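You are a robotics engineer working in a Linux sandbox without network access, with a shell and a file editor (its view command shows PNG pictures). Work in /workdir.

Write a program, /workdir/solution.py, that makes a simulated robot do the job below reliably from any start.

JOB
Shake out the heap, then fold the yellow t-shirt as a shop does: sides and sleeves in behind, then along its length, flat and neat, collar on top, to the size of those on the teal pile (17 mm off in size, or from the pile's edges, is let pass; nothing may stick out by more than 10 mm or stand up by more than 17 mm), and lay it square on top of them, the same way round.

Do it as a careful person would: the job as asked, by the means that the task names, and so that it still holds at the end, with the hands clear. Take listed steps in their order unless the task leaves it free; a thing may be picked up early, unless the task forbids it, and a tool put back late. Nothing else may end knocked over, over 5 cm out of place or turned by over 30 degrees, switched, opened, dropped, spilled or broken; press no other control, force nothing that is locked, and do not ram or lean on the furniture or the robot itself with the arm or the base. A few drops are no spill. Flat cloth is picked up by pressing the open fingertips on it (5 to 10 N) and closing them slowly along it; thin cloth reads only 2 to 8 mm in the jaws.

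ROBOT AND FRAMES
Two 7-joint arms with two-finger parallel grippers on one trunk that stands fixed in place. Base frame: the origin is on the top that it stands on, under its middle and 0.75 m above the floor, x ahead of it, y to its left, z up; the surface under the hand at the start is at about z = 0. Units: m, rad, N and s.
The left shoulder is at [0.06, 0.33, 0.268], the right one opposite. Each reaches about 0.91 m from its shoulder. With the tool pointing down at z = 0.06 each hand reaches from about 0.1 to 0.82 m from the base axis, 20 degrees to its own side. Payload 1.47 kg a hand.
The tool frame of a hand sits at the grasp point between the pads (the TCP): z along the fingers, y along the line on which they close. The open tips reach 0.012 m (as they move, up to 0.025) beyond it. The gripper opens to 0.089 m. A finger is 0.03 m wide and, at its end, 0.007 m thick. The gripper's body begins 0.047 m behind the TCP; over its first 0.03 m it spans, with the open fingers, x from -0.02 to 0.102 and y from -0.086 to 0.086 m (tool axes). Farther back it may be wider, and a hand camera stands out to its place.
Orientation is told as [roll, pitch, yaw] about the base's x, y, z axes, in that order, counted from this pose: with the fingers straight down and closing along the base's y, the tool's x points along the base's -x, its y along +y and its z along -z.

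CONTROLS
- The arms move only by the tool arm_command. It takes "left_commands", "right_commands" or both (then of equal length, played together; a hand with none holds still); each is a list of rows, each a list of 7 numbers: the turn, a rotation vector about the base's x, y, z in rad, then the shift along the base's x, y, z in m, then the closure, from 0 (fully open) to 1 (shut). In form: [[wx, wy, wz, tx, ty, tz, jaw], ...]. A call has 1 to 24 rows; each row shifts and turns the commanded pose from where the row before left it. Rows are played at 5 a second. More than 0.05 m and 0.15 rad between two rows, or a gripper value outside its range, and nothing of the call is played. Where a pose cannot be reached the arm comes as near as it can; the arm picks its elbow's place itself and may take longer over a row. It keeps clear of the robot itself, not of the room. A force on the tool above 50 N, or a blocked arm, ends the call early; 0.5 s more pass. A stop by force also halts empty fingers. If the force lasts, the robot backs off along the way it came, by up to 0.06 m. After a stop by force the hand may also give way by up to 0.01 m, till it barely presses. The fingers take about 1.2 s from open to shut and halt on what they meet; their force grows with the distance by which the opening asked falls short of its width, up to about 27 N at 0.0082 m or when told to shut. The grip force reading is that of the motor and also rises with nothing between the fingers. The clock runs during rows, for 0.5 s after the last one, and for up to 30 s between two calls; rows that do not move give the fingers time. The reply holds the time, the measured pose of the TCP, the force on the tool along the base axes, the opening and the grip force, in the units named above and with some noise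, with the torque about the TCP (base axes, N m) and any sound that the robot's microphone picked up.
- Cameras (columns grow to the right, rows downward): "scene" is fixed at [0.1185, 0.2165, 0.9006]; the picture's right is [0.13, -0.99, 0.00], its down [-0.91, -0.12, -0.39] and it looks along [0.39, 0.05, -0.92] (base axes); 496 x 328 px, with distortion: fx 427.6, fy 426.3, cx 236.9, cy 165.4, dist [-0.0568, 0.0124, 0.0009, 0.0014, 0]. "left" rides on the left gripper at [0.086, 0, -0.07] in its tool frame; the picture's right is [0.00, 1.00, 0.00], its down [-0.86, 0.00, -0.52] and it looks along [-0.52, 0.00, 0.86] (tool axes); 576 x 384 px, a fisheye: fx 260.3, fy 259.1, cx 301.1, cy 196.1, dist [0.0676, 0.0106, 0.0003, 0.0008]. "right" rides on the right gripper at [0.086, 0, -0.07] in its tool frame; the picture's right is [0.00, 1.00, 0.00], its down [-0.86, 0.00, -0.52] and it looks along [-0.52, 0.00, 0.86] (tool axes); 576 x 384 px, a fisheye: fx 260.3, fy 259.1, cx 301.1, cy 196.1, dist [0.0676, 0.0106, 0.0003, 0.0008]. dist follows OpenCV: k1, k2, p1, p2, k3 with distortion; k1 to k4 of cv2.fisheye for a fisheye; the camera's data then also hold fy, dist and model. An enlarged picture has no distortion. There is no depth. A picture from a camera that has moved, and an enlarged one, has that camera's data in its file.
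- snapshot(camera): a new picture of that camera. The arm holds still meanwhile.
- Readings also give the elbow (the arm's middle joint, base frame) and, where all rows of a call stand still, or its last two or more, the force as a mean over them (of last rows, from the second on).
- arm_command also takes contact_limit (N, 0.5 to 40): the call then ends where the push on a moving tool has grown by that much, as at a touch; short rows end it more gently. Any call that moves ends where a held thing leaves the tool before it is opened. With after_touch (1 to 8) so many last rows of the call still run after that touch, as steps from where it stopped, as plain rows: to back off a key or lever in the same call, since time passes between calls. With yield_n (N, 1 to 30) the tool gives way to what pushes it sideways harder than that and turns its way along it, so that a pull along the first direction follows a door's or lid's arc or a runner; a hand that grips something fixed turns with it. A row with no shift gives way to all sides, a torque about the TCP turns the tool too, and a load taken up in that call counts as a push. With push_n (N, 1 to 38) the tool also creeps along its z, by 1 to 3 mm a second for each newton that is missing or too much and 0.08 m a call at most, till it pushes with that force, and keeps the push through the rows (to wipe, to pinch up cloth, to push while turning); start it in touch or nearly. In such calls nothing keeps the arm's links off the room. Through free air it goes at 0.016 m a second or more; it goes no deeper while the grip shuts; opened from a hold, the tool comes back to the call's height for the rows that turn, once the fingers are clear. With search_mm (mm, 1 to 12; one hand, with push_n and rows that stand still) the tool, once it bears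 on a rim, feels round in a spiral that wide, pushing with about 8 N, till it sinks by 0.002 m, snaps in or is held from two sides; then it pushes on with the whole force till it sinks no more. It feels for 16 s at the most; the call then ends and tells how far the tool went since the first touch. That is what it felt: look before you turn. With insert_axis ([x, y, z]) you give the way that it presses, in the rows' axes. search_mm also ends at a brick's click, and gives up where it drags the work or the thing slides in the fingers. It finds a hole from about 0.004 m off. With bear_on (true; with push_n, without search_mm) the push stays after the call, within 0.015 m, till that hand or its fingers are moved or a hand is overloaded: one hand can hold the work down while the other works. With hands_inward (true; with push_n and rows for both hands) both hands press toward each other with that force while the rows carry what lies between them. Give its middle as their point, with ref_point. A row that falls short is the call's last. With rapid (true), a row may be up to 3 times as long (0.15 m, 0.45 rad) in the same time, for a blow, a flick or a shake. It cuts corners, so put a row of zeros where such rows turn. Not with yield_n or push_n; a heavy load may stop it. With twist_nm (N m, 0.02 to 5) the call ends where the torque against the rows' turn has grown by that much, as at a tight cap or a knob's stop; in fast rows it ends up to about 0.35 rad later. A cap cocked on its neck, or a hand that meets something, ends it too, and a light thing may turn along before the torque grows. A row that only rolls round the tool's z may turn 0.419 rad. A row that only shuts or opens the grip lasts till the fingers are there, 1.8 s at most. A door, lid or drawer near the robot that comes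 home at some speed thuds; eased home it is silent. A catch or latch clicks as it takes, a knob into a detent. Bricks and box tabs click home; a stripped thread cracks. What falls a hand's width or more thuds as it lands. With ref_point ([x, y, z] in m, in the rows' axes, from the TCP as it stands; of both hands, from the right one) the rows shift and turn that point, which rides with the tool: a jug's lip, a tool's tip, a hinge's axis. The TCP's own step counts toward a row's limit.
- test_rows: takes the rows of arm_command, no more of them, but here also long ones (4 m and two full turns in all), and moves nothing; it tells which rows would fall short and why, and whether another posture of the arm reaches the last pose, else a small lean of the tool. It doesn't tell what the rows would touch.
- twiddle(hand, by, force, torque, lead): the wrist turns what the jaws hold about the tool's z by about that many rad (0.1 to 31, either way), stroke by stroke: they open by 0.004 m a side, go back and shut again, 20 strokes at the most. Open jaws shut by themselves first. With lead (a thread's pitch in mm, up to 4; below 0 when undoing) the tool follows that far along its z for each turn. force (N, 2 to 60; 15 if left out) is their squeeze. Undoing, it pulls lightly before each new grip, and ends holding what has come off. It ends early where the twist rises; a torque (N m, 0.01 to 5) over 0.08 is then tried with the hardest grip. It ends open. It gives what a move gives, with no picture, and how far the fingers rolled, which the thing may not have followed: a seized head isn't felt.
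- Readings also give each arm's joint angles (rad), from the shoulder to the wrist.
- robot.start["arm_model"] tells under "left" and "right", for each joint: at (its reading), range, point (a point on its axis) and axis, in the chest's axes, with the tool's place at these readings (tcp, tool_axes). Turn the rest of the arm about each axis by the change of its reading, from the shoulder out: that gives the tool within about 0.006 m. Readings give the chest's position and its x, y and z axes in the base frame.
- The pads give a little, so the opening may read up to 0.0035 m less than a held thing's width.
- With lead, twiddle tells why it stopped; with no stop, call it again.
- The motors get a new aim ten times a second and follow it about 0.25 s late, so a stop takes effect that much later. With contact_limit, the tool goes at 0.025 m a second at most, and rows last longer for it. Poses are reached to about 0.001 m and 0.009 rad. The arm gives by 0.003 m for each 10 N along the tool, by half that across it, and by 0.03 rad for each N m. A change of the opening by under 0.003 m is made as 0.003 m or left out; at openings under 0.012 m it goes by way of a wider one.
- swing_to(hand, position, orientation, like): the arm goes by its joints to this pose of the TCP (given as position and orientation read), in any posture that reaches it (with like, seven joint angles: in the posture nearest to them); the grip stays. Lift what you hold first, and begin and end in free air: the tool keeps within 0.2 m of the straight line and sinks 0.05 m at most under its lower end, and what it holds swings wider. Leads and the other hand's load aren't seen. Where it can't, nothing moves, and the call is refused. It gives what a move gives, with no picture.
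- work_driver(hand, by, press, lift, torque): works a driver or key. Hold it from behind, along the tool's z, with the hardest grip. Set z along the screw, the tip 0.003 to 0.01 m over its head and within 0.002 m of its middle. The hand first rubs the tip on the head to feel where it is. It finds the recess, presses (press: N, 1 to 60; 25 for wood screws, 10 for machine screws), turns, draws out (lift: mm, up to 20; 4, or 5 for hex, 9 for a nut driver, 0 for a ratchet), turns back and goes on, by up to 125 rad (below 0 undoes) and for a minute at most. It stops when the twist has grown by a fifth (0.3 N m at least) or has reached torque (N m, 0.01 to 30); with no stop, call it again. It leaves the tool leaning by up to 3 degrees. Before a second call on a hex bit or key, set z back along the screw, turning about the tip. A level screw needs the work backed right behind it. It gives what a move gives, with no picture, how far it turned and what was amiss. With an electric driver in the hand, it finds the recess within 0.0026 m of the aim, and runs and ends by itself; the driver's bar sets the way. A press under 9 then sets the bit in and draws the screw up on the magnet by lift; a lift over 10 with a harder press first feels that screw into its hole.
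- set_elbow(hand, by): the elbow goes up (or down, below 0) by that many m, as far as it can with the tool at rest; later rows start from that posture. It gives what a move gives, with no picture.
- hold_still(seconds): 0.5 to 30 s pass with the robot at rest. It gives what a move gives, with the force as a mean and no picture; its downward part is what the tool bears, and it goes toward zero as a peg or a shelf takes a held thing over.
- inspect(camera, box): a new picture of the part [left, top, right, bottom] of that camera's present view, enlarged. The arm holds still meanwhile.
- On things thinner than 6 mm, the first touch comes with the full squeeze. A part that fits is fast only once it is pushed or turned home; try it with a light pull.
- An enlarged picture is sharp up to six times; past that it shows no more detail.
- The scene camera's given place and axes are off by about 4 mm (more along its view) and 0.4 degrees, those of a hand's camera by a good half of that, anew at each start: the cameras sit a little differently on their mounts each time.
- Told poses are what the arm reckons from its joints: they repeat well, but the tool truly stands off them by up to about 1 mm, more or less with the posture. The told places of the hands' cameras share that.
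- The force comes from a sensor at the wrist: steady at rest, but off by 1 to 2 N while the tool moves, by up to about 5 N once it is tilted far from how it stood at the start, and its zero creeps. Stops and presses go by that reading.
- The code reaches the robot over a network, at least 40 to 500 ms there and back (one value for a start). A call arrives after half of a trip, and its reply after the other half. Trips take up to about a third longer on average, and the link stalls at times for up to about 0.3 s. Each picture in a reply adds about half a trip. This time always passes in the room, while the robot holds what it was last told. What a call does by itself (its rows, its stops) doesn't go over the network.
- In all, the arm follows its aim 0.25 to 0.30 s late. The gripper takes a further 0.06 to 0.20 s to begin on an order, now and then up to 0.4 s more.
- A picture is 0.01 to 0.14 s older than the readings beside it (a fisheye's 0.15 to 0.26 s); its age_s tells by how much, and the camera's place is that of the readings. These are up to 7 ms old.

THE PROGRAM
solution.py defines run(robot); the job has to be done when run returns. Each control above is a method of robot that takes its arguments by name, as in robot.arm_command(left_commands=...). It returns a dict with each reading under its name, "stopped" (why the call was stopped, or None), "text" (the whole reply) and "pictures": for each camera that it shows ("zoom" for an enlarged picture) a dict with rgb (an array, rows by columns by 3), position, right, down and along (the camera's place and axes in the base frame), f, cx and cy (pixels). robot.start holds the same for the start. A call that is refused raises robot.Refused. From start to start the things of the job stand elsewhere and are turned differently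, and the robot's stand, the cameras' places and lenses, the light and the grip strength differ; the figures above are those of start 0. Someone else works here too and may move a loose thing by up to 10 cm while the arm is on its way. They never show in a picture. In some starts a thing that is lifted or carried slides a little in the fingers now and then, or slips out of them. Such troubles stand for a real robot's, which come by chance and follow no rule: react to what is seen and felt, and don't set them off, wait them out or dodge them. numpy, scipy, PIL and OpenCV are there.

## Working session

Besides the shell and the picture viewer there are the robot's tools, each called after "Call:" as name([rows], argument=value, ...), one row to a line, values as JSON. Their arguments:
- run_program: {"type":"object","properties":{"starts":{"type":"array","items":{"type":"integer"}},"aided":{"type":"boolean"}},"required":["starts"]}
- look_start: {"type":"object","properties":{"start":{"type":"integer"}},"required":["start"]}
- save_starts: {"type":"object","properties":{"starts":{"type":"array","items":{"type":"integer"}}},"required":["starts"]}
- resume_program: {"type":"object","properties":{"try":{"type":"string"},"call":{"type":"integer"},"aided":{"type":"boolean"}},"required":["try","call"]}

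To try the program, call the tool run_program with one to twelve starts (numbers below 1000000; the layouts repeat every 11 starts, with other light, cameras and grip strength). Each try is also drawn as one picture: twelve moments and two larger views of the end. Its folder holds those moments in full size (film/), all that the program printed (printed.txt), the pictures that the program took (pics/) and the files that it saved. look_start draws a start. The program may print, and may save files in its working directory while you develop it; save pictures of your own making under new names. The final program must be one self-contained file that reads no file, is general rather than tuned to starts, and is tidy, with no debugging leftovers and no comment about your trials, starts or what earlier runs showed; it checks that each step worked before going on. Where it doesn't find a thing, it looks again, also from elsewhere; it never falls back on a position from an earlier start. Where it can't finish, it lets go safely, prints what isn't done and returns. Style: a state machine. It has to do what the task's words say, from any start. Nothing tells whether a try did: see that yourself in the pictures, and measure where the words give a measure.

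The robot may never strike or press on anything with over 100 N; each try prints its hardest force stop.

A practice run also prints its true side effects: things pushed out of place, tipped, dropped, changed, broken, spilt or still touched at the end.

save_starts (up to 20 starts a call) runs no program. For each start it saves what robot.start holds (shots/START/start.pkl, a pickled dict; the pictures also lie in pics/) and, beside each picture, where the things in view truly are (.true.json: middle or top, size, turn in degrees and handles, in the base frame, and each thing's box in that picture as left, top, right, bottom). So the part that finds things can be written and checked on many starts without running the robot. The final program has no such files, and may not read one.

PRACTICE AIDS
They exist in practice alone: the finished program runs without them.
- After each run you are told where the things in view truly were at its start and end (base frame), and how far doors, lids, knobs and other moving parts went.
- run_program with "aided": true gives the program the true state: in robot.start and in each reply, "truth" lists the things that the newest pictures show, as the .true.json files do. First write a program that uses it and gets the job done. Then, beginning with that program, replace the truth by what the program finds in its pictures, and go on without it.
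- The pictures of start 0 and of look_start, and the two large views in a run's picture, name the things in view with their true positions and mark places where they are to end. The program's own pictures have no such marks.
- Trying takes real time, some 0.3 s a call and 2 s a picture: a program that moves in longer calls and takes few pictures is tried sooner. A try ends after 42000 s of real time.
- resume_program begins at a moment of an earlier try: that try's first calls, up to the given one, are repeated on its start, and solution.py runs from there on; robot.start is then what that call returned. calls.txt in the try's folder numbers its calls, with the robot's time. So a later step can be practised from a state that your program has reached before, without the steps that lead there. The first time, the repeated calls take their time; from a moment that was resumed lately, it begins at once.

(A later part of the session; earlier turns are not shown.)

```bash
cd /workdir; cat dev/parts/1_see.py | sed -n 150,366p; echo ------; diff <(cat dev/bak032/*.py) <(cat dev/parts/*.py) | head -330
```

```text
            return None
        return cls(grid, contour, seen)

    def corners(self, reach=0.024, least_turn=0.6):
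        """Indices into the outline of its outward corners, counter-clockwise."""
        k = int(reach / self.STEP)
        before = self.outline - np.roll(self.outline, k, 0)
        after = np.roll(self.outline, -k, 0) - self.outline
        turn = np.arctan2(before[:, 0] * after[:, 1] - before[:, 1] * after[:, 0],
                          np.sum(before * after, 1))
        peak = np.max([np.roll(turn, i) for i in range(-k, k + 1)], 0)
        return np.flatnonzero((turn == peak) & (turn > least_turn))

    def between(self, start, end):
        """The outline from one index counter-clockwise to another."""
        return np.roll(self.outline, -start, 0)[:(end - start) % len(self.outline) + 1]


def find_patch(views, grid, z, colour, least_area=0.004):
    score, seen = fuse(views, grid, z, colour)
    return Patch.largest(grid, score > 0, seen, least_area)


def find_print(views, shirt, z, uneven=0.2):
    """The middle of the print on the chest, or None if it does not show about round."""
    grid = Grid.around(shirt.centre, 0.25, 0.002)
    score, seen = fuse(views, grid, z, brownness)
    undotted = cv2.morphologyEx(cv2.medianBlur(np.uint8(score > 0), 3), cv2.MORPH_CLOSE, disc(6))
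    spot = Patch.largest(grid, undotted, seen, 0.003)
    if spot is None:
        return None
    radii = norm(spot.outline - spot.centre)
    return spot.centre if radii.std() < uneven * radii.mean() else None


def heights(views, grid, low, high, step=0.003):
    """The height of the surface in each cell: the plane on which the views' textures agree."""
    def blur(image, metres):
        return cv2.GaussianBlur(image, (0, 0), metres / grid.cell)

    textures = []
    for view in views:
        grey = np.log(view.rgb @ np.float32([0.4, 0.5, 0.1]) + 8)
        fine = cv2.GaussianBlur(grey, (0, 0), 0.7) - cv2.GaussianBlur(grey, (0, 0), 3.0)
        textures.append(fine / np.sqrt(cv2.GaussianBlur(fine ** 2, (0, 0), 4.0) + 1e-6))
    levels = np.arange(low, high, step)
    agreement = []
    for z in levels:
        layers = [grid.sample(v, t, z) * grid.seen(v, z) for v, t in zip(views, textures)]
        agreement.append(blur(sum(layers) ** 2 - sum(layer ** 2 for layer in layers), 0.007))
    agreement = np.array(agreement)
    best = np.clip(agreement.argmax(0), 1, len(levels) - 2)
    below, at, above = (np.take_along_axis(agreement, best[None] + k, 0)[0] for k in (-1, 0, 1))
    shift = np.clip(0.5 * (above - below) / np.maximum(2 * at - above - below, 1e-6), -1, 1)
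    return cv2.medianBlur((levels[best] + step * shift).astype(np.float32), 5)


def level(views):
    """Correct the cameras' given height so that the bare table comes out at zero."""
    x, y, _ = np.mean([view.position for view in views], 0)
    grid = Grid(max(x - 0.22, 0.1), min(x + 0.22, WALL - 0.02), y - 0.22, min(y + 0.22, TABLE[3] - 0.09))
    cloth = np.maximum(fuse(views, grid, 0, yellowness)[0], fuse(views, grid, 0, tealness)[0]) > 0
    bare = cv2.dilate(cloth.astype(np.uint8), disc(15)) == 0
    bare &= sum(grid.seen(view, 0) * 1 for view in views) == len(views)
    if bare.sum() > 1500:
        floor = np.median(heights(views, grid, -0.024, 0.025)[bare])
        for view in views:
            view.position[2] -= floor


# ---------------------------------------------------------------- what the outlines show

def crossings(local, values, axis=0):
    """Where an outline is lowest and highest in one coordinate at given values of the other."""
    rows = []
    for value in values:
        near = local[np.abs(local[:, axis] - value) < 0.0025, 1 - axis]
        rows.append((near.min(), near.max()) if len(near) else (np.nan, np.nan))
    return np.array(rows)


@dataclass
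class Box:
    """A folded shirt: axes in its middle that point to the collar, its size and its outline."""
    axes: Axes
    length: float
    width: float
    fill: float
    outline: np.ndarray

    @property
    def size(self):
        return np.array([self.length, self.width])

    def across(self, along):
        """Axes halfway between the side edges at this place along the box, and the width there."""
        right, left = crossings(self.outline, [along])[0]
        return Axes(self.axes.point(along, (right + left) / 2), self.axes.up), left - right

    def shoulders(self, inset, half):
        """Axes on the line that runs this far inside the shoulders."""
        middle = crossings(self.outline, [self.length / 2 - 0.05]).mean()
        along = np.nanmean(crossings(self.outline, [middle - half, middle + half], axis=1)[:, 1])
        return Axes(self.axes.point(along - inset, middle), self.axes.up)

    def stick_out(self):
        """How far the right edge, the left edge and the fold reach beyond where most of each lies."""
        shares = np.linspace(-0.4, 0.4, 41)
        sides = crossings(self.outline, shares * self.length) * [-1, 1]
        fold = -crossings(self.outline, shares * self.width, axis=1)[:, 0]
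        return [np.nanmax(edge) - np.nanmedian(edge) for edge in (*sides.T, fold)]


def fit_box(patch, towards):
    """The box along the patch's side edges whose collar end lies about towards a direction."""
    turn = np.radians(cv2.minAreaRect(patch.outline.astype(np.float32))[2])
    axes = Axes(patch.centre, heading(wrap(turn, angle(towards), np.pi / 2)))
    for _ in range(3):
        local = axes.local(patch.outline)
        low, high = local[:, 0].min(), local[:, 0].max()
        along = low + (high - low) * np.linspace(0.12, 0.8, 16)
        slope, offset = np.polyfit(along - (low + high) / 2, crossings(local, along).mean(1), 1)
        axes = Axes(axes.point((low + high) / 2, offset), heading(angle(axes.up) + slope))
    local = axes.local(patch.outline)
    length, width = np.ptp(local, axis=0)
    return Box(axes, length, width, patch.area / (length * width), local)


def fit_pile(patch):
    """The box of a folded shirt; its collar is at the short side with the sloping shoulders."""
    _, size, turn = cv2.minAreaRect(patch.outline.astype(np.float32))
    lengthwise = heading(np.radians(turn + (0 if size[0] > size[1] else 90)))
    along = (patch.grid.points(patch.mask) - patch.centre) @ lengthwise
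    ends = np.sum(along > along.max() - 0.015), np.sum(along < along.min() + 0.015)
    return fit_box(patch, lengthwise if ends[0] < ends[1] else -lengthwise)


def relief(views, shirt, base):
    """Points all over a folded shirt, and how thick it is there."""
    grid = Grid.around(shirt.centre, 0.15, 0.0015)
    inside = cv2.erode(find_patch(views, grid, base, yellowness).mask, disc(9)) > 0
    surface = cv2.morphologyEx(heights(views, grid, base - 0.01, base + 0.08), cv2.MORPH_OPEN, disc(3))
    return grid.points(inside), surface[inside] - base


def diameter(outline):
    """The two points of an outline that lie farthest apart."""
    hull = cv2.convexHull(outline.astype(np.float32))[:, 0].astype(float)
    apart = norm(hull[:, None] - hull)
    return hull[list(np.unravel_index(apart.argmax(), apart.shape))]


def doubled_sleeves(outline):
    """Of a shirt doubled along a diagonal: the tip farthest from it, and its end farther from that tip."""
    ends = diameter(outline)
    apex = outline[np.abs((outline - ends[0]) @ left_of(ends[1] - ends[0])).argmax()]
    return np.array([apex, ends[norm(ends - apex).argmax()]])


@dataclass
class Hem:
    """Axes from the middle of the hem into the shirt, and the hem's width."""
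    axes: Axes
    width: float


def find_hem(shirt, chest):
    """The straight edge between two corners that is most like a hem, if there is one."""
    best, least = None, 9.0
    corners = shirt.corners()
    for start in corners:
        for end in corners:
            edge = shirt.between(start, end)
            width = norm(edge[-1] - edge[0])
            if not 0.22 < width < 0.36:
                continue
            axes = Axes((edge[0] + edge[-1]) / 2, left_of(unit(edge[-1] - edge[0])))
            bend = np.abs(axes.local(edge)[:, 0]).max()
            cost = (bend / 0.012) ** 2 + ((width - 0.315) / 0.04) ** 2
            if chest is not None:
                cost += np.sum(((axes.local(chest) - [0.26, 0]) / 0.04) ** 2)
            if cost < least:
                best, least = Hem(axes, width), cost
    return best


def sleeve_ends(outline, hem):
    """The points that reach farthest to either side, away from the hem."""
    along, across = hem.axes.local(outline).T
    bonus = np.minimum(along - 0.2, 0)
    return outline[[np.argmax(bonus + across), np.argmax(bonus - across)]]


@dataclass
class Spread:
    """A shirt that lies open and face up: axes from the middle of its hem, and its outline."""
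    axes: Axes
    outline: np.ndarray

    def ends(self, across):
        """The hem and the top edge at these places across the shirt."""
        return crossings(self.outline, across, axis=1)


def fit_spread(shirt, chest):
    """The shirt's axes if its body lies flat from the hem to both shoulders, else None."""
    hem = find_hem(shirt, chest)
    if hem is None or chest is None:
        return None
    axes, width = Axes(hem.axes.origin, unit(chest - hem.axes.origin)), hem.width
    spread = Spread(axes, axes.local(shirt.outline))
    sides = crossings(spread.outline, np.linspace(0.03, 0.17, 8)) * [-1, 1]
    tops = spread.ends(np.linspace(-0.1, 0.1, 9))[:, 1]
    flat = width > 0.29 and np.all(np.abs(sides - width / 2) < 0.025) and np.all(tops > 1.2 * width)
    return spread if flat else None


------
13d12
<     UNFOLD       hang a badly folded shirt by its neck and shake it open, to begin anew
16c15,20
< has not worked.
---
> has not worked. These states lead back from a bad fold, a slip or a shirt that lies face down:
> 
>     UNFOLD       hang a badly folded shirt by its neck and shake it open
>     DRAW_OUT     hang the shirt by one tip and trail it over the table, the opposite corner last
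>     SPAN         shake it out by these two ends, which lays it down doubled along a diagonal
>     OPEN_OUT     shake it out by the two sleeves that then stand out
378a383,389
> def doubled_sleeves(outline):
>     """Of a shirt doubled along a diagonal: the tip farthest from it, and its end farther from that tip."""
>     ends = diameter(outline)
>     apex = outline[np.abs((outline - ends[0]) @ left_of(ends[1] - ends[0])).argmax()]
>     return np.array([apex, ends[norm(ends - apex).argmax()]])
> 
> 
534a546,549
> def out_of_reach(hand, at):
>     return bool(strain(hand, at, at[None, LEAN])[0] > 0.025)
> 
> 
725a741,745
>     def holders(self):
>         """The hands from which cloth hangs."""
>         return [hand for hand, at in self.at.items()
>                 if at[GAP] < self.LEAST_HOLD and at[Z] > 0.06 and self.gap(hand) > self.LEAST_HOLD / 2]
> 
785a806,808
>         self.check()
> 
>     def check(self):
789,796c812,829
<     def tauten(self, most, ease):
<         """Part the hands until the cloth pulls, and ease it again."""
<         at = self.arms.at
<         across = np.r_[unit(at['left'][XY] - at['right'][XY]), 0]
<         self.arms.move({hand: alter(at[hand], shift=sign * most * across) for hand, sign in SIDES},
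<                        contact_limit=3.0)
<         self.half += sum(sign * (self.arms.at[hand] - at[hand])[XYZ] @ across
<                          for hand, sign in SIDES) / 2 - ease
---
>     def tauten(self, widest, pull=1.3):
>         """Part the hands step by step until the cloth pulls with this force, well below a pinch's hold."""
>         arms, across = self.arms, np.r_[left_of(heading(self.line[2])), 0]
> 
>         def tension():
>             return np.subtract(arms.reply['right_force'], arms.reply['left_force']) @ across / 2
> 
>         arms.rest()
>         taut = tension() + pull
>         for _ in range(24):
>             missing = taut - tension()
>             if missing < 0.1 or self.half > widest:
>                 return
>             step = np.clip(0.013 * missing, 0.003, 0.018) * across
>             wider = {hand: alter(arms.at[hand], shift=sign * step) for hand, sign in SIDES}
>             arms.move(wider, {**wider, 'rows': 3}, contact_limit=2.5)
>             self.half = (arms.at['left'] - arms.at['right'])[XYZ] @ across / 2
>             self.check()
806a840,841
> # A single hand trails the shirt along this x, between these y at its left and right.
> LANE_X, LANES = 0.48, {'left': (0.38, -0.17), 'right': (0.13, -0.5)}
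853c888
<     hold.tauten(0.29 - hold.half, 0.008)
---
>     hold.tauten(0.275)
946a982,999
> def make_way(arms, hand):
>     """Take the other hand out to its own side."""
>     other, sign = SIDES[hand == 'left']
>     place = 0.42, LANES[other][sign < 0] + 0.04 * sign
>     arms.travel({other: cleared(other, pose(place, 0.2, arms.at[other][YAW], gap=OPEN))})
> 
> 
> def trail(arms, hand, side):
>     """Lift the shirt in one hand and draw it out over the table to the left (+1) or right (-1)."""
>     def over(share, z):
>         place = LANE_X - 0.1 * z, start + share * (end - start)
>         return {hand: cleared(hand, pose(place, z, at[YAW]))}
> 
>     at, (start, end) = arms.at[hand], LANES[hand][::-side]
>     arms.move({hand: cleared(hand, alter(at, z=max(at[Z], 0.3)))}, over(0, 0.44))
>     arms.move(over(0.55, 0.13), over(0.75, 0.035), over(1, 0.015))
> 
> 
960c1013,1014
< State = Enum('State', 'FIND_PILE SHAKE_OUT LAY_FLAT FOLD_SIDES FOLD_LENGTH INSPECT NUDGE PAT UNFOLD DONE')
---
> State = Enum('State', 'FIND_PILE SHAKE_OUT LAY_FLAT FOLD_SIDES FOLD_LENGTH INSPECT NUDGE PAT '
>                       'UNFOLD DRAW_OUT SPAN OPEN_OUT DONE')
963c1017,1018
<            State.PAT: (0.3, -0.3), State.UNFOLD: (-0.4, 0.0)}
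---
>            State.PAT: (0.3, -0.3), State.UNFOLD: (-0.4, 0.0), State.SPAN: (-0.3, -0.55),
>            State.OPEN_OUT: (-0.3, -0.3)}
970a1026
> MOST_TRIES = 3       # a state that fails so often in a row is left, and the shirt is drawn out anew
995a1052
>         self.shakes = 0       # how often it has been shaken out since it was last spanned
1005,1006c1062,1064
<                  State.NUDGE: self.nudge, State.PAT: self.pat, State.UNFOLD: self.unfold}
<         mishaps = 0
---
>                  State.NUDGE: self.nudge, State.PAT: self.pat, State.UNFOLD: self.unfold,
>                  State.DRAW_OUT: self.draw_out, State.SPAN: self.span, State.OPEN_OUT: self.open_out}
>         mishaps = tries = 0
1012c1070
<                 self.state = steps[self.state]()
---
>                 following = steps[self.state]()
1015,1018c1073,1076
<                 mishaps += 1
<                 self.let_go()
<                 if self.state in (State.NUDGE, State.PAT):
<                     self.state = State.INSPECT
---
>                 mishaps, tries = mishaps + 1, tries + 1
>                 following = self.recover(tries)
>             if following is not self.state:
>                 self.state, tries = following, 0
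1021a1080,1095
>     def recover(self, tries):
>         """Get the shirt out of the hands after a mishap, and choose the state to go on with."""
>         holders = self.arms.holders()
>         if len(holders) == 1:
>             with suppress(Mishap):
>                 make_way(self.arms, holders[0])
>                 return self.trail(holders[0], dict(SIDES)[holders[0]])
>         self.let_go()
>         if self.state in (State.INSPECT, State.NUDGE, State.PAT):
>             return State.INSPECT
>         return self.state if tries < MOST_TRIES or self.state is State.FIND_PILE else State.DRAW_OUT
> 
>     def start_over(self, sight):
>         """A second shake mends small faults of a shirt that lies face up; else it is drawn out."""
>         return State.SHAKE_OUT if sight.chest is not None and self.shakes < 2 else State.DRAW_OUT
> 
1141c1215,1217
<     def take(self, grips, depth=0.0, splay=0.0):
---
>     def grasp(self, grips):
>         if any(out_of_reach(hand, at) for hand, at in grips.items()):
>             raise Mishap('the place to pinch is out of reach')
1147a1224,1226
> 
>     def take(self, grips, depth=0.0, splay=0.0):
>         self.grasp(grips)
1150,1151c1229,1230
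<     def tips(self, sight):
<         """Two tips to stretch the shirt by: the sleeves' ends if they can be told, else the farthest."""
---
>     def grips_at_tips(self, sight, choose=None):
>         """Grips at two tips of the outline: as chosen, else the sleeves' ends, else the farthest."""
1156,1159c1235,1252
<         hem = find_hem(sight.shirt, sight.chest)
<         tips = sleeve_ends(outline, hem) if hem else diameter(outline)
<         tips = tips if (tips[0] - tips[1]) @ heading(0.8) > 0 else tips[::-1]
<         return [np.r_[tip, self.ground(tip)] for tip in tips]
---
>         hem = None if choose else find_hem(sight.shirt, sight.chest)
>         tips = sleeve_ends(outline, hem) if hem else (choose or diameter)(outline)
>         tips = tips if (tips[0] - tips[1]) @ heading(1.25) > 0 else tips[::-1]
>         return tip_grips(*(np.r_[tip, self.ground(tip)] for tip in tips))
> 
>     def shake_by(self, grips):
>         goal = self.clear_of_pile(SHAKEN, across=0.165)
>         hold = self.take(grips)
>         self.lies = Axes(goal.point(-0.15), goal.up)
>         self.shakes += 1
>         shake_out(hold, goal)
>         self.arms.release()
> 
>     def trail(self, hand, side):
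>         self.lies = Axes(np.array([LANE_X, np.mean(LANES[hand])]), heading(0))
>         trail(self.arms, hand, side)
>         self.arms.release()
>         return State.SPAN
1170,1175c1263
<         sight = self.look(places=in_line(0.07) if self.first_views else None)
<         goal = self.clear_of_pile(SHAKEN, across=0.165)
<         hold = self.take(tip_grips(*self.tips(sight)))
<         self.lies = Axes(goal.point(-0.15), goal.up)
<         shake_out(hold, goal)
<         self.arms.release()
---
>         self.shake_by(self.grips_at_tips(self.look(places=in_line(0.07) if self.first_views else None)))
1183c1271
<             return State.SHAKE_OUT
---
>             return self.start_over(sight)
1195c1283
<             return State.SHAKE_OUT
---
>             return self.start_over(sight)
1217c1305
<             return State.UNFOLD if strip.fill > 0.75 else State.SHAKE_OUT
---
>             return State.UNFOLD if strip.fill > 0.75 else State.DRAW_OUT
1276a1365,1382
>         return State.LAY_FLAT
> 
>     def draw_out(self):
>         sight = self.look()
>         grips = self.grips_at_tips(sight)
>         hand, sign = SIDES[int(grips['right'][1] < 0.05 and not out_of_reach('right', grips['right']))]
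>         make_way(self.arms, hand)
>         self.grasp({hand: grips[hand]})
>         # The tip's change of sides turns over a shirt that does not show its print.
>         return self.trail(hand, -sign if sight.chest is None else sign)
> 
>     def span(self):
>         self.shake_by(self.grips_at_tips(self.look(), diameter))
>         self.shakes = 0
>         return State.OPEN_OUT
> 
>     def open_out(self):
>         self.shake_by(self.grips_at_tips(self.look(), doubled_sleeves))
```

```bash
cd /workdir; cat dev/rec.py dev/shk.py | head -150; cat dev/all.sh dev/final.sh dev/mk.sh dev/m13.py; ls runs | tail -5
```

```text
"""rec.py: recovery states alone in the mock"""
import sys; sys.path.insert(0,'dev')
import numpy as np, shk
from mock import Mock
from multiprocessing import Pool
A=np.array
def case(kind,n):
    r=np.random.default_rng(3000+n); N=lambda:r.normal(0,.02,2); U=r.uniform
    if kind=='span': return [(A([.48,.36]),A([.46,-.14])),(A([.46,.33]),A([.48,-.17])),(A([.48,.13]),A([.46,-.38])),(A([.46,.0]),A([.48,-.5]))][n%4]+A([N(),N()])
    if kind=='open': return [(A([.62,0]),A([.31,-.37])),(A([.31,-.17]),A([.62,-.54]))][n%2]+A([N()*[.3,1],N()])
    c=A([U(.35,.55),U(-.5,.3)]); d=U(-.3,2.8); h=U(.1,.2)*A([np.cos(d),np.sin(d)]); return np.clip(A([c+h,c-h]),[.22,-.64],[.65,.43])
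def one(a):
    kind,n,subs=a; s=shk.SRC
    for x,y in subs:
        assert x in s,x
        s=s.replace(x,y)
    g={'__name__':'x'}; exec(s,g); g['level']=lambda v:None; T=g['Hold'].tauten; g['Hold'].tauten=lambda s,w:T(s,.255 if kind=='span' else .228)
    m=Mock(100+(6 if n%3==0 else 0),False); j=g['Job'](m); Ax=g['Axes']; hd=g['heading']; S=g['State']; t=case(kind,n)
    j.pile=g['Box'](Ax(A([.215,.07]),hd(0)),.229,.189,1,None); j.pile_top=.041; j.has_moved=lambda g:False; j.lies=Ax(t.mean(0),hd(0))
    j.grips_at_tips=lambda *s:g['tip_grips'](np.r_[t[0],0],np.r_[t[1],0])
    class Sh: centre=t.mean(0); whole=True
    j.behold=lambda v,z:g['Sight']([],Sh,None if n%2 else 1)
    j.arms.move({k:g['alter'](at,z=.24) for k,at in j.arms.at.items()}); j.arms.park()
    j.arms.move({h:g['alter'](j.arms.at[h],yaw=y) for h,y in(('left',-1.6),('right',-3))}); m.warn=[]; W={}
    j.state=dict(span=S.SPAN,open=S.OPEN_OUT,draw=S.DRAW_OUT)[kind]
    try: dict(span=j.span,open=j.open_out,draw=j.draw_out)[kind](); j.arms.park()
    except (g['Mishap'],AssertionError) as e: W['MISHAP '+str(e)[-12:]]=-1
    for call,w in m.warn:
        for k,v in w.items():
            if v<(0.05 if ' j' in k else -0.01 if 'unreach' in k else -0.004):
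                k='arms' if k.startswith('arms') else k; W[k]=min(v,W.get(k,9))
    return W
def test(kind,name,subs,N=24,show=False):
    with Pool(2) as p: R=p.map(one,[(kind,n,subs) for n in range(N)])
    keys=sorted({k for r in R for k in r})
    print(kind,name,'|',*['%s %d %.3f;'%(k,sum(k in r for r in R),min(r.get(k,9) for r in R)) for k in keys],flush=True)
    if show:
        for n,r in enumerate(R):
            if r: print('  ',n,case(kind,n).round(2).tolist(),{k:round(float(v),3) for k,v in list(r.items())[:3]})
"""shk.py: SHAKE_OUT alone in the mock over many heap placements, for variants"""
import sys; sys.path.insert(0,'dev')
import numpy as np, pickle, io, contextlib
from mock import Mock
from multiprocessing import Pool
SRC=''.join(open('dev/parts/'+f).read() for f in sorted(__import__('os').listdir('dev/parts')) if f.endswith('.py'))
A=np.array
def case(n):
    U=np.random.default_rng(1000+n).uniform
    return A([U(.43,.53),U(.25,.35)]),U(0.03,1.05),U(.115,.135)
def one(a):
    n,subs=a; s=SRC
    for x,y in subs:
        assert x in s,x
        s=s.replace(x,y)
    g={'__name__':'x'}; exec(s,g); g['level']=lambda v:None
    m=Mock(100+(6 if n%4==0 else 0),False); j=g['Job'](m); Ax=g['Axes']; hd=g['heading']
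    j.pile=g['Box'](Ax(A([.215,.07]),hd(0)),.229,.189,1,None); j.pile_top=.041; j.has_moved=lambda g:False
    c,d,h=case(n); j.state=g['State'].SHAKE_OUT; j.lies=Ax(c,hd(0))
    j.grips_at_tips=lambda s:g['tip_grips'](np.r_[c+h*hd(d),0],np.r_[c-h*hd(d),0]); T=g['Hold'].tauten; g['Hold'].tauten=lambda s,w:T(s,.228)
    class Sh: centre=c; whole=True
    j.behold=lambda v,z:g['Sight']([],Sh,None)
    j.arms.move({k:g['alter'](at,z=.24) for k,at in j.arms.at.items()}); j.arms.park(); j.views_close(j.pile.axes,g['in_line'](.06),.04); m.warn=[]
    W={}
    try: j.shake_out(); j.state=g['State'].LAY_FLAT; j.arms.park(g['SWIVELS'][j.state])
    except (g['Mishap'],AssertionError) as e: W['MISHAP']=-1
    for call,w in m.warn:
        for k,v in w.items():
            if v<(0.05 if ' j' in k else -0.01 if 'unreach' in k else 0.0): 
                k='arms' if k.startswith('arms') else k; W[k]=min(v,W.get(k,9))
    return W
def test(name,subs,N=32,show=False):
    with Pool(2) as p: R=p.map(one,[(n,subs) for n in range(N)])
    keys=sorted({k for r in R for k in r})
    print(name,'|',*['%s %d %.3f;'%(k,sum(k in r for r in R),min(r.get(k,9) for r in R)) for k in keys],flush=True)
    if show:
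        for n,r in enumerate(R):
            if r: c,d,h=case(n); print('  ',n,c.round(2),'%.2f %.3f'%(d,h),{k:round(v,3) for k,v in r.items()})
#!/bin/sh
cd /workdir; L=${*:-100 101 102 103 104 105 106 107 108 109 110 111}
(for n in $L; do python3 dev/mockrun.py $n 2>&1 | tail -1 | cut -c1-200 > /tmp/m$n.txt & done; wait); for n in $L; do cat /tmp/m$n.txt; done; rm -f log.txt
#!/bin/sh
cd /workdir; cat dev/parts/*.py > solution.py; python3 -m py_compile solution.py; wc -l solution.py; date
#!/bin/sh
# mk.sh tail... : parts + hooks + ids + tails -> solution.py
cd /workdir; cat dev/parts/*.py dev/hooks.py dev/ids.py dev/spy.py "$@" > solution.py; python3 -m py_compile solution.py; date


# forced slips: (state tag, carry number, hands)
CASES=[('shake',2,['left']),('shake',2,['right']),('shake',2,HANDS),('flat',1,['left']),('flat',1,['right']),('sides',2,['left']),
       ('sides',2,['right']),('length',1,['left']),('length',1,['right']),('flat',1,HANDS),('shake',1,['left']),('shake',3,['right'])]
SL={'t':None}
_carry=Hold.carry
def _c(h,*a,**k):
    _carry(h,*a,**k); h.n=getattr(h,'n',0)+1; A=h.arms
    if SL['t'] is None and (A.robot.tag,h.n)==SL['case'][:2]:
        SL['t']=A.time; log('SLIP',SL['case'])
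        for gap,n in((0.05,7),(0,7)):
            A.move(*[{s:alter(A.at[s],gap=gap,yaw=A.at[s][YAW]+0.02*(i%2)) for s in SL['case'][2]} for i in range(1,n+2)])
        h.check(); raise Mishap('forced slip, but the cloth stayed')
Hold.carry=_c
_taut=Hold.tauten
def _t(h,w): _taut(h,w); log('TAUT %.3f'%(2*h.half))
Hold.tauten=_t
_grasp=Job.grasp
def _g(j,grips):
    log('GRIPS',*[mm(g[:2]) for g in grips.values()])
    if SL['t'] is not None and j.state is State.FOLD_SIDES: raise Stop('flat again after %.0f s'%(j.arms.time-SL['t']))
    if SL['t'] is not None and j.arms.time-SL['t']>430: raise Stop('not flat')
    _grasp(j,grips)
Job.grasp=_g
def run(robot):
    SL['case']=CASES[(which(robot)-100)%12]
    go(Dev(Spy(robot)))
035_start107
035_start108
035_start109
035_start110
035_start111
```

```bash
cd /workdir; ls runs/035_start100 | head; for n in 100 101 102 103 104 105 106 107 108 109 110 111; do echo "$n: $(grep -h TAUT runs/035_start$n/*.txt | awk '{print $NF}' | tr '\n' ' ')"; done; cat dev/spy.py | head -50; sed -n 40,60p runs/035_start100/calls.txt | cut -c1-200
```

```text
calls.txt
film
film.png
log.txt
pics
printed.txt
solution.py
100: 0.438 0.504 0.359 0.355 0.465 0.344 
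101: 0.478 0.481 0.479 0.475 
102: 0.474 0.478 
103: 0.471 0.499 0.435 
104: 0.470 0.494 0.431 
105: 0.478 0.458 0.392 0.359 0.415 
106: 0.476 0.440 0.316 0.512 0.452 0.437 
107: 0.479 0.308 0.368 0.462 0.376 0.407 
108: 0.430 0.331 0.496 0.443 
109: 0.441 0.453 0.392 0.457 
110: 0.462 0.482 0.457 
111: 0.468 0.485 0.474 0.464 

def mm(v): return np.round(np.asarray(v,float)*1e3).astype(int).tolist() if np.isfinite(v).all() else np.round(np.asarray(v,float)*1e3).tolist()
def boxlog(tag,b):
    s=np.linspace(-0.47,0.47,11)*b.length; e=crossings(b.outline,s)
    log('BOX',tag,mm(b.axes.origin),'%.3f'%angle(b.axes.up),'len',mm(b.length),'wid',mm(b.width),'fill %.2f'%b.fill,'R',mm(e[:,0]),'L',mm(e[:,1]))
_lv=level
def level(V):
    z=V[0].position[2]; _lv(V); log('LEVEL %.4f'%(V[0].position[2]-z),len(V))
TAGS=dict(find_pile='pile0',shake_out='shake',lay_flat='flat',fold_sides='sides',fold_length='length',nudge='nudge',pat='pat',inspect='end',unfold='unfold',draw_out='draw',span='span',open_out='open')
class Stop(Exception): pass
class Dev(Job):
    def before(s,tag): pass
    def after(s,tag,nxt): return nxt
    def measure_pile(s,near):
        spy=s.arms.robot; t=spy.tag; spy.tag='pile'; Job.measure_pile(s,near); boxlog('pile %.4f'%s.pile_top,s.pile); spy.tag=t
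    def look(s,*a,**k):
        spy=s.arms.robot; g=Job.look(s,*a,**k); tr(spy,spy.tag); log('SEEN',mm(g.shirt.centre),'area %.3f'%g.shirt.area,g.chest)
        if spy.tag in('length','place','end','unfold'):
            b=fit_box(g.shirt,s.lies.up); boxlog(dict(length='strip',place='packet').get(spy.tag,spy.tag),b)
            if spy.tag=='end': log('OFF',mm(s.pile.axes.local(b.axes.origin)),'%.1f deg'%np.degrees(wrap(angle(b.axes.up)-angle(s.pile.axes.up))))
        return g
def _wrap(name,tag):
    def f(s):
        s.arms.robot.tag=tag; log('STATE',tag,'%.0f'%s.arms.time); s.before(tag)
        try: nxt=getattr(Job,name)(s)
        except Mishap as m: log('MISHAP',m); raise
        return s.after(tag,nxt)
    setattr(Dev,name,f)
for _n,_t in TAGS.items(): _wrap(_n,_t)
def go(j):
    try: j.run()
    except Stop as m: print('stop',m)
    except Exception as m:
        import traceback; log(traceback.format_exc()[-600:]); print('CRASH',j.arms.robot.tag,repr(m)[:80])
40 48.1 s hold_still
41 48.2 s snapshot
42 51.6 s arm_command
43 51.7 s snapshot
44 51.9 s snapshot
45 55.1 s arm_command
46 59.3 s arm_command
47 60.4 s hold_still
48 62.3 s arm_command
49 64.3 s arm_command
50 66.2 s arm_command
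51 67.9 s arm_command
52 69.9 s arm_command
53 71.8 s arm_command
54 73.6 s arm_command
55 75.3 s arm_command
56 77.5 s arm_command
57 79.8 s arm_command
58 82.0 s arm_command
59 84.8 s arm_command
60 88.7 s arm_command
```

```bash
cd /workdir; cat dev/hooks.py | head -70; for n in 100 108 101; do echo == $n; grep -n -B14 -m1 TAUT runs/035_start$n/log.txt | cut -c1-220; done
```

```text
# ---- dev hooks
import time,re
T0=time.time(); LOG=open('log.txt','a',buffering=1)
def log(*x): print(*x,file=LOG)
class Spy:
    def __init__(s,r): s.r=r; s.start=r.start; s.Refused=r.Refused; s.n=0; s.truth=None; s.tag=''; s.L=r.start
    def __getattr__(s,k):
        def f(**kw):
            L=getattr(s.r,k)(**kw); s.n+=1
            for t in L.get('truth',[]) or []:
                if t['name'].startswith('yellow'): s.truth=t
            if k in('snapshot','inspect'): log('PIC #%d'%s.n,s.tag,kw['camera'],s.L.get(kw['camera']+'_finger_gap'))
            else:
                s.L=L; log('[%4.0fs t=%.1f #%d] %s'%(time.time()-T0,L['time'],s.n,s.tag),k,max([len(v) for v in kw.values() if isinstance(v,list)] or [0]),*['%s %s f%s g%.4f'%(h[0],np.round(L[h+'_position'],3).tolist(),L[h+'_force'],L[h+'_finger_gap']) for h in HANDS],'q',np.round(L['left_joint angles'],2).tolist(),np.round(L['right_joint angles'],2).tolist())
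                x=[l for l in L['text'].split('\n') if not re.match(r'(time|left_|right_|chest|truth)',l)]
                if any(w in ' '.join(x) for w in('short','stopp','reach','thud')): log('   TEXT',' '.join(x)[:420])
            return L
        return f
def tr(spy,tag):
    t=spy.truth
    if t: log('  TRUTH',tag,t['own_corners'],'neck',t['neck'],'top',t['top_z'],'open',t['lies_open'])
_faults=Result.faults
def _f(r,margin=0.0):
    if not margin: log('MEASURES',mm([np.abs(r.box.size-r.pile.size).max(),r.off_edges,0,max(r.box.stick_out()),r.peak-r.usual]),'peak',mm(r.peak))
    return _faults(r,margin)
Result.faults=_f
== 100
51-[ 173s t=51.6 #42] shake arm_command 12 l [0.581, 0.342, 0.136] f[0.3, 0.0, 0.6] g0.0416 r [0.398, 0.217, 0.132] f[0.9, -0.7, -0.2] g0.0504 q [2.24, -0.46, -2.16, 1.95, -0.46, 0.98, 0.86] [0.78, 0.66, 0.16, 1.44, 0.34
52-PIC #43 shake left 0.0416
53-PIC #44 shake right 0.0504
54-[ 344s t=55.1 #45] shake arm_command 12 l [0.582, 0.342, 0.028] f[0.0, 0.7, 5.1] g0.0046 r [0.399, 0.218, 0.03] f[0.7, 1.2, 7.2] g0.0063 q [2.37, -0.67, -2.34, 1.99, -0.68, 0.79, 0.99] [0.78, 0.82, 0.18, 1.49, 0.37, 0
55-[ 599s t=59.3 #46] shake arm_command 17 l [0.363, 0.122, 0.414] f[0.2, -0.5, -0.3] g0.0038 r [0.362, -0.062, 0.414] f[0.0, 0.0, -0.4] g0.0021 q [2.45, 0.99, -2.41, 2.04, 0.63, 1.58, 1.55] [0.85, -0.4, 0.0, 1.97, -0.23
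56-[ 659s t=60.4 #47] shake hold_still 0 l [0.363, 0.122, 0.414] f[0.2, -0.6, -0.2] g0.0038 r [0.362, -0.062, 0.413] f[0.2, 0.1, -0.5] g0.0021 q [2.45, 0.98, -2.41, 2.04, 0.63, 1.58, 1.55] [0.85, -0.4, 0.0, 1.97, -0.22, 
57-[ 736s t=62.3 #48] shake arm_command 4 l [0.363, 0.138, 0.414] f[-0.1, -0.3, -0.4] g0.0038 r [0.363, -0.078, 0.413] f[-0.1, -0.3, -0.7] g0.0021 q [2.45, 0.99, -2.44, 2.06, 0.62, 1.58, 1.52] [0.84, -0.44, -0.02, 2.01, 
58-[ 802s t=64.3 #49] shake arm_command 4 l [0.363, 0.157, 0.414] f[0.3, -0.5, -0.2] g0.0038 r [0.362, -0.097, 0.413] f[0.1, 0.1, -0.3] g0.0021 q [2.45, 0.99, -2.48, 2.09, 0.6, 1.58, 1.48] [0.83, -0.48, -0.03, 2.04, -0.2
59-[ 857s t=66.2 #50] shake arm_command 4 l [0.363, 0.174, 0.414] f[-0.1, -0.7, -0.4] g0.0038 r [0.363, -0.114, 0.413] f[-0.4, 0.5, -0.3] g0.0021 q [2.46, 0.99, -2.51, 2.12, 0.58, 1.57, 1.45] [0.82, -0.52, -0.05, 2.07, -
60-[ 904s t=67.9 #51] shake arm_command 4 l [0.363, 0.188, 0.414] f[0.2, -0.5, -0.2] g0.0038 r [0.363, -0.128, 0.413] f[0.0, 0.2, -0.4] g0.0021 q [2.45, 0.99, -2.53, 2.13, 0.57, 1.57, 1.42] [0.81, -0.55, -0.07, 2.09, -0.
61-[ 958s t=69.9 #52] shake arm_command 4 l [0.363, 0.205, 0.414] f[0.1, -0.6, -0.1] g0.0038 r [0.363, -0.144, 0.413] f[-0.1, 0.2, -0.2] g0.0021 q [2.45, 0.99, -2.56, 2.15, 0.56, 1.57, 1.38] [0.82, -0.59, -0.1, 2.12, -0.
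62-[1023s t=71.8 #53] shake arm_command 4 l [0.363, 0.221, 0.414] f[0.1, -0.7, -0.1] g0.0038 r [0.362, -0.16, 0.413] f[-0.2, 0.2, -0.6] g0.0021 q [2.45, 0.98, -2.59, 2.17, 0.54, 1.56, 1.35] [0.81, -0.62, -0.12, 2.14, -0.
63-[1077s t=73.6 #54] shake arm_command 4 l [0.364, 0.237, 0.414] f[0.2, -1.1, -0.3] g0.0038 r [0.363, -0.176, 0.413] f[-0.4, 0.3, -0.4] g0.0021 q [2.44, 0.97, -2.62, 2.18, 0.52, 1.55, 1.32] [0.8, -0.66, -0.14, 2.15, -0.
64-[1138s t=75.3 #55] shake arm_command 4 l [0.363, 0.249, 0.414] f[0.3, -2.3, 0.0] g0.0038 r [0.362, -0.189, 0.413] f[0.2, 1.8, -0.6] g0.0021 q [2.45, 0.96, -2.64, 2.19, 0.5, 1.54, 1.3] [0.79, -0.68, -0.15, 2.17, -0.28,
65:TAUT 0.438
== 108
52-PIC #43 shake right 0.0504
53-[ 375s t=63.2 #44] shake arm_command 12 l [0.587, 0.344, 0.03] f[-0.5, 1.7, 7.6] g0.0044 r [0.397, 0.239, 0.03] f[0.0, 0.0, 4.9] g0.0036 q [2.36, -0.63, -2.35, 2.05, -0.8, 0.68, 1.01] [0.78, 0.85, 0.2, 1.45, 0.33, 0.7
54-[ 689s t=68.3 #45] shake arm_command 17 l [0.362, 0.122, 0.414] f[0.4, 0.1, -0.7] g0.0040 r [0.363, -0.06, 0.413] f[0.2, 0.1, -0.4] g0.0036 q [2.44, 1.0, -2.41, 2.04, 0.64, 1.6, 1.54] [0.87, -0.39, -0.01, 1.96, -0.23,
55-[ 750s t=69.5 #46] shake hold_still 0 l [0.362, 0.122, 0.414] f[0.3, 0.2, -0.7] g0.0040 r [0.363, -0.061, 0.413] f[0.2, 0.1, -0.1] g0.0036 q [2.44, 1.0, -2.41, 2.04, 0.64, 1.6, 1.54] [0.87, -0.39, -0.01, 1.96, -0.23, 
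56-[ 828s t=71.7 #47] shake arm_command 4 l [0.362, 0.139, 0.414] f[0.4, -0.1, -0.5] g0.0040 r [0.362, -0.078, 0.413] f[0.0, 0.1, -0.2] g0.0036 q [2.44, 1.0, -2.44, 2.06, 0.62, 1.6, 1.51] [0.86, -0.43, -0.02, 2.0, -0.24,
57-[ 890s t=73.7 #48] shake arm_command 4 l [0.362, 0.153, 0.414] f[0.2, -0.1, -0.6] g0.0040 r [0.362, -0.092, 0.414] f[0.1, 0.4, -0.5] g0.0036 q [2.43, 1.01, -2.47, 2.09, 0.61, 1.59, 1.48] [0.85, -0.47, -0.04, 2.02, -0.
58-[ 950s t=75.7 #49] shake arm_command 4 l [0.362, 0.167, 0.414] f[0.5, 0.0, -0.7] g0.0040 r [0.363, -0.106, 0.414] f[0.4, 0.2, -0.5] g0.0036 q [2.44, 1.0, -2.49, 2.1, 0.6, 1.58, 1.46] [0.84, -0.5, -0.05, 2.05, -0.24, 1
59-[1010s t=77.7 #50] shake arm_command 4 l [0.362, 0.181, 0.414] f[0.2, -0.1, -0.6] g0.0040 r [0.363, -0.121, 0.413] f[0.0, 0.3, -0.4] g0.0036 q [2.44, 1.0, -2.52, 2.12, 0.58, 1.58, 1.42] [0.83, -0.53, -0.07, 2.08, -0.2
60-[1076s t=79.7 #51] shake arm_command 4 l [0.362, 0.195, 0.413] f[0.2, -0.2, -0.5] g0.0040 r [0.362, -0.134, 0.413] f[0.2, 0.4, -0.6] g0.0036 q [2.44, 1.0, -2.54, 2.14, 0.57, 1.58, 1.39] [0.82, -0.56, -0.08, 2.1, -0.25
61-[1136s t=81.6 #52] shake arm_command 4 l [0.362, 0.208, 0.414] f[0.2, -0.3, -0.7] g0.0040 r [0.363, -0.146, 0.414] f[-0.1, 0.5, -0.4] g0.0036 q [2.44, 1.0, -2.56, 2.15, 0.55, 1.57, 1.37] [0.81, -0.59, -0.1, 2.11, -0.2
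62-[1204s t=83.5 #53] shake arm_command 4 l [0.362, 0.219, 0.413] f[0.1, 0.0, -0.6] g0.0040 r [0.362, -0.157, 0.414] f[0.3, 0.3, -0.2] g0.0036 q [2.44, 1.0, -2.58, 2.17, 0.55, 1.56, 1.35] [0.8, -0.61, -0.11, 2.13, -0.26,
63-[1270s t=85.5 #54] shake arm_command 4 l [0.363, 0.233, 0.414] f[0.5, -0.3, -0.5] g0.0040 r [0.362, -0.171, 0.414] f[0.2, 0.7, -0.4] g0.0036 q [2.43, 0.99, -2.61, 2.18, 0.53, 1.56, 1.32] [0.82, -0.64, -0.14, 2.14, -0.
64-[1349s t=87.3 #55] shake arm_command 4 l [0.363, 0.243, 0.414] f[0.3, -0.9, -0.5] g0.0040 r [0.363, -0.181, 0.414] f[0.1, 1.4, -0.4] g0.0036 q [2.42, 0.99, -2.62, 2.19, 0.52, 1.56, 1.3] [0.82, -0.66, -0.15, 2.16, -0.2
65-[1462s t=88.9 #56] shake arm_command 4 l [0.363, 0.245, 0.413] f[0.3, -1.1, -0.3] g0.0040 r [0.363, -0.184, 0.413] f[-0.1, 1.6, -0.3] g0.0036 q [2.44, 0.98, -2.63, 2.19, 0.51, 1.55, 1.3] [0.82, -0.67, -0.16, 2.16, -0.
66:TAUT 0.430
== 101
53-PIC #44 shake right 0.0504
54-[ 381s t=60.9 #45] shake arm_command 12 l [0.591, 0.349, 0.028] f[0.1, 0.4, 4.5] g0.0036 r [0.394, 0.263, 0.03] f[0.6, 0.4, 5.1] g0.0039 q [2.3, -0.64, -2.32, 2.1, -0.98, 0.6, 1.03] [0.83, 0.88, 0.19, 1.4, 0.34, 0.76,
55-[ 673s t=65.9 #46] shake arm_command 17 l [0.363, 0.123, 0.414] f[0.3, 0.3, 0.0] g0.0036 r [0.363, -0.062, 0.414] f[0.5, 0.6, -0.2] g0.0031 q [2.37, 1.05, -2.42, 2.04, 0.7, 1.64, 1.49] [0.84, -0.39, 0.01, 1.96, -0.23,
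56-[ 723s t=67.1 #47] shake hold_still 0 l [0.363, 0.123, 0.414] f[0.2, 0.3, 0.0] g0.0036 r [0.363, -0.062, 0.414] f[0.5, 0.6, -0.1] g0.0031 q [2.37, 1.05, -2.42, 2.04, 0.7, 1.64, 1.49] [0.84, -0.39, 0.01, 1.96, -0.23, 1
57-[ 818s t=69.8 #48] shake arm_command 4 l [0.363, 0.14, 0.415] f[0.1, 0.3, 0.1] g0.0036 r [0.363, -0.078, 0.413] f[0.3, 0.6, -0.1] g0.0031 q [2.38, 1.05, -2.44, 2.06, 0.67, 1.63, 1.46] [0.87, -0.43, -0.04, 2.0, -0.25, 
58-[ 904s t=72.6 #49] shake arm_command 4 l [0.363, 0.156, 0.414] f[0.0, 0.3, 0.0] g0.0036 r [0.362, -0.096, 0.414] f[0.4, 0.9, -0.4] g0.0031 q [2.38, 1.05, -2.47, 2.09, 0.66, 1.62, 1.43] [0.86, -0.48, -0.05, 2.03, -0.25
59-[ 961s t=74.5 #50] shake arm_command 4 l [0.362, 0.171, 0.414] f[0.2, 0.1, 0.0] g0.0036 r [0.362, -0.111, 0.414] f[0.2, 0.6, -0.1] g0.0031 q [2.37, 1.05, -2.5, 2.11, 0.65, 1.62, 1.4] [0.85, -0.51, -0.07, 2.06, -0.25, 
60-[1031s t=76.5 #51] shake arm_command 4 l [0.362, 0.187, 0.414] f[0.0, 0.4, 0.0] g0.0036 r [0.362, -0.127, 0.414] f[0.9, 0.6, -0.2] g0.0031 q [2.38, 1.04, -2.52, 2.13, 0.62, 1.61, 1.37] [0.84, -0.55, -0.08, 2.09, -0.26
61-[1096s t=78.5 #52] shake arm_command 4 l [0.362, 0.204, 0.414] f[0.1, 0.1, 0.0] g0.0036 r [0.362, -0.144, 0.414] f[0.9, 0.7, -0.2] g0.0031 q [2.37, 1.04, -2.55, 2.15, 0.61, 1.6, 1.33] [0.83, -0.59, -0.1, 2.11, -0.26, 
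62-[1160s t=80.4 #53] shake arm_command 4 l [0.362, 0.22, 0.415] f[0.0, 0.0, -0.1] g0.0036 r [0.362, -0.158, 0.414] f[0.7, 0.5, -0.2] g0.0031 q [2.36, 1.03, -2.57, 2.16, 0.6, 1.6, 1.3] [0.82, -0.62, -0.12, 2.13, -0.27, 1
63-[1230s t=82.3 #54] shake arm_command 4 l [0.363, 0.235, 0.415] f[0.0, 0.0, 0.1] g0.0036 r [0.363, -0.174, 0.414] f[0.8, 1.1, -0.1] g0.0031 q [2.37, 1.02, -2.6, 2.18, 0.57, 1.59, 1.27] [0.81, -0.65, -0.14, 2.15, -0.28,
64-[1306s t=84.1 #55] shake arm_command 4 l [0.362, 0.247, 0.414] f[0.1, 0.2, 0.1] g0.0036 r [0.363, -0.186, 0.413] f[0.5, 0.9, -0.2] g0.0031 q [2.36, 1.01, -2.62, 2.19, 0.56, 1.58, 1.24] [0.8, -0.67, -0.15, 2.16, -0.29,
65-[1436s t=86.0 #56] shake arm_command 4 l [0.362, 0.261, 0.414] f[0.1, -0.6, -0.2] g0.0036 r [0.363, -0.201, 0.414] f[0.8, 1.0, 0.1] g0.0031 q [2.35, 1.01, -2.64, 2.2, 0.55, 1.58, 1.21] [0.81, -0.7, -0.18, 2.18, -0.3, 
66-[1545s t=87.7 #57] shake arm_command 4 l [0.362, 0.27, 0.414] f[0.3, -1.3, 0.0] g0.0036 r [0.363, -0.209, 0.414] f[1.0, 2.1, -0.2] g0.0036 q [2.34, 1.0, -2.65, 2.2, 0.55, 1.57, 1.19] [0.81, -0.72, -0.19, 2.18, -0.31, 
67:TAUT 0.478
```

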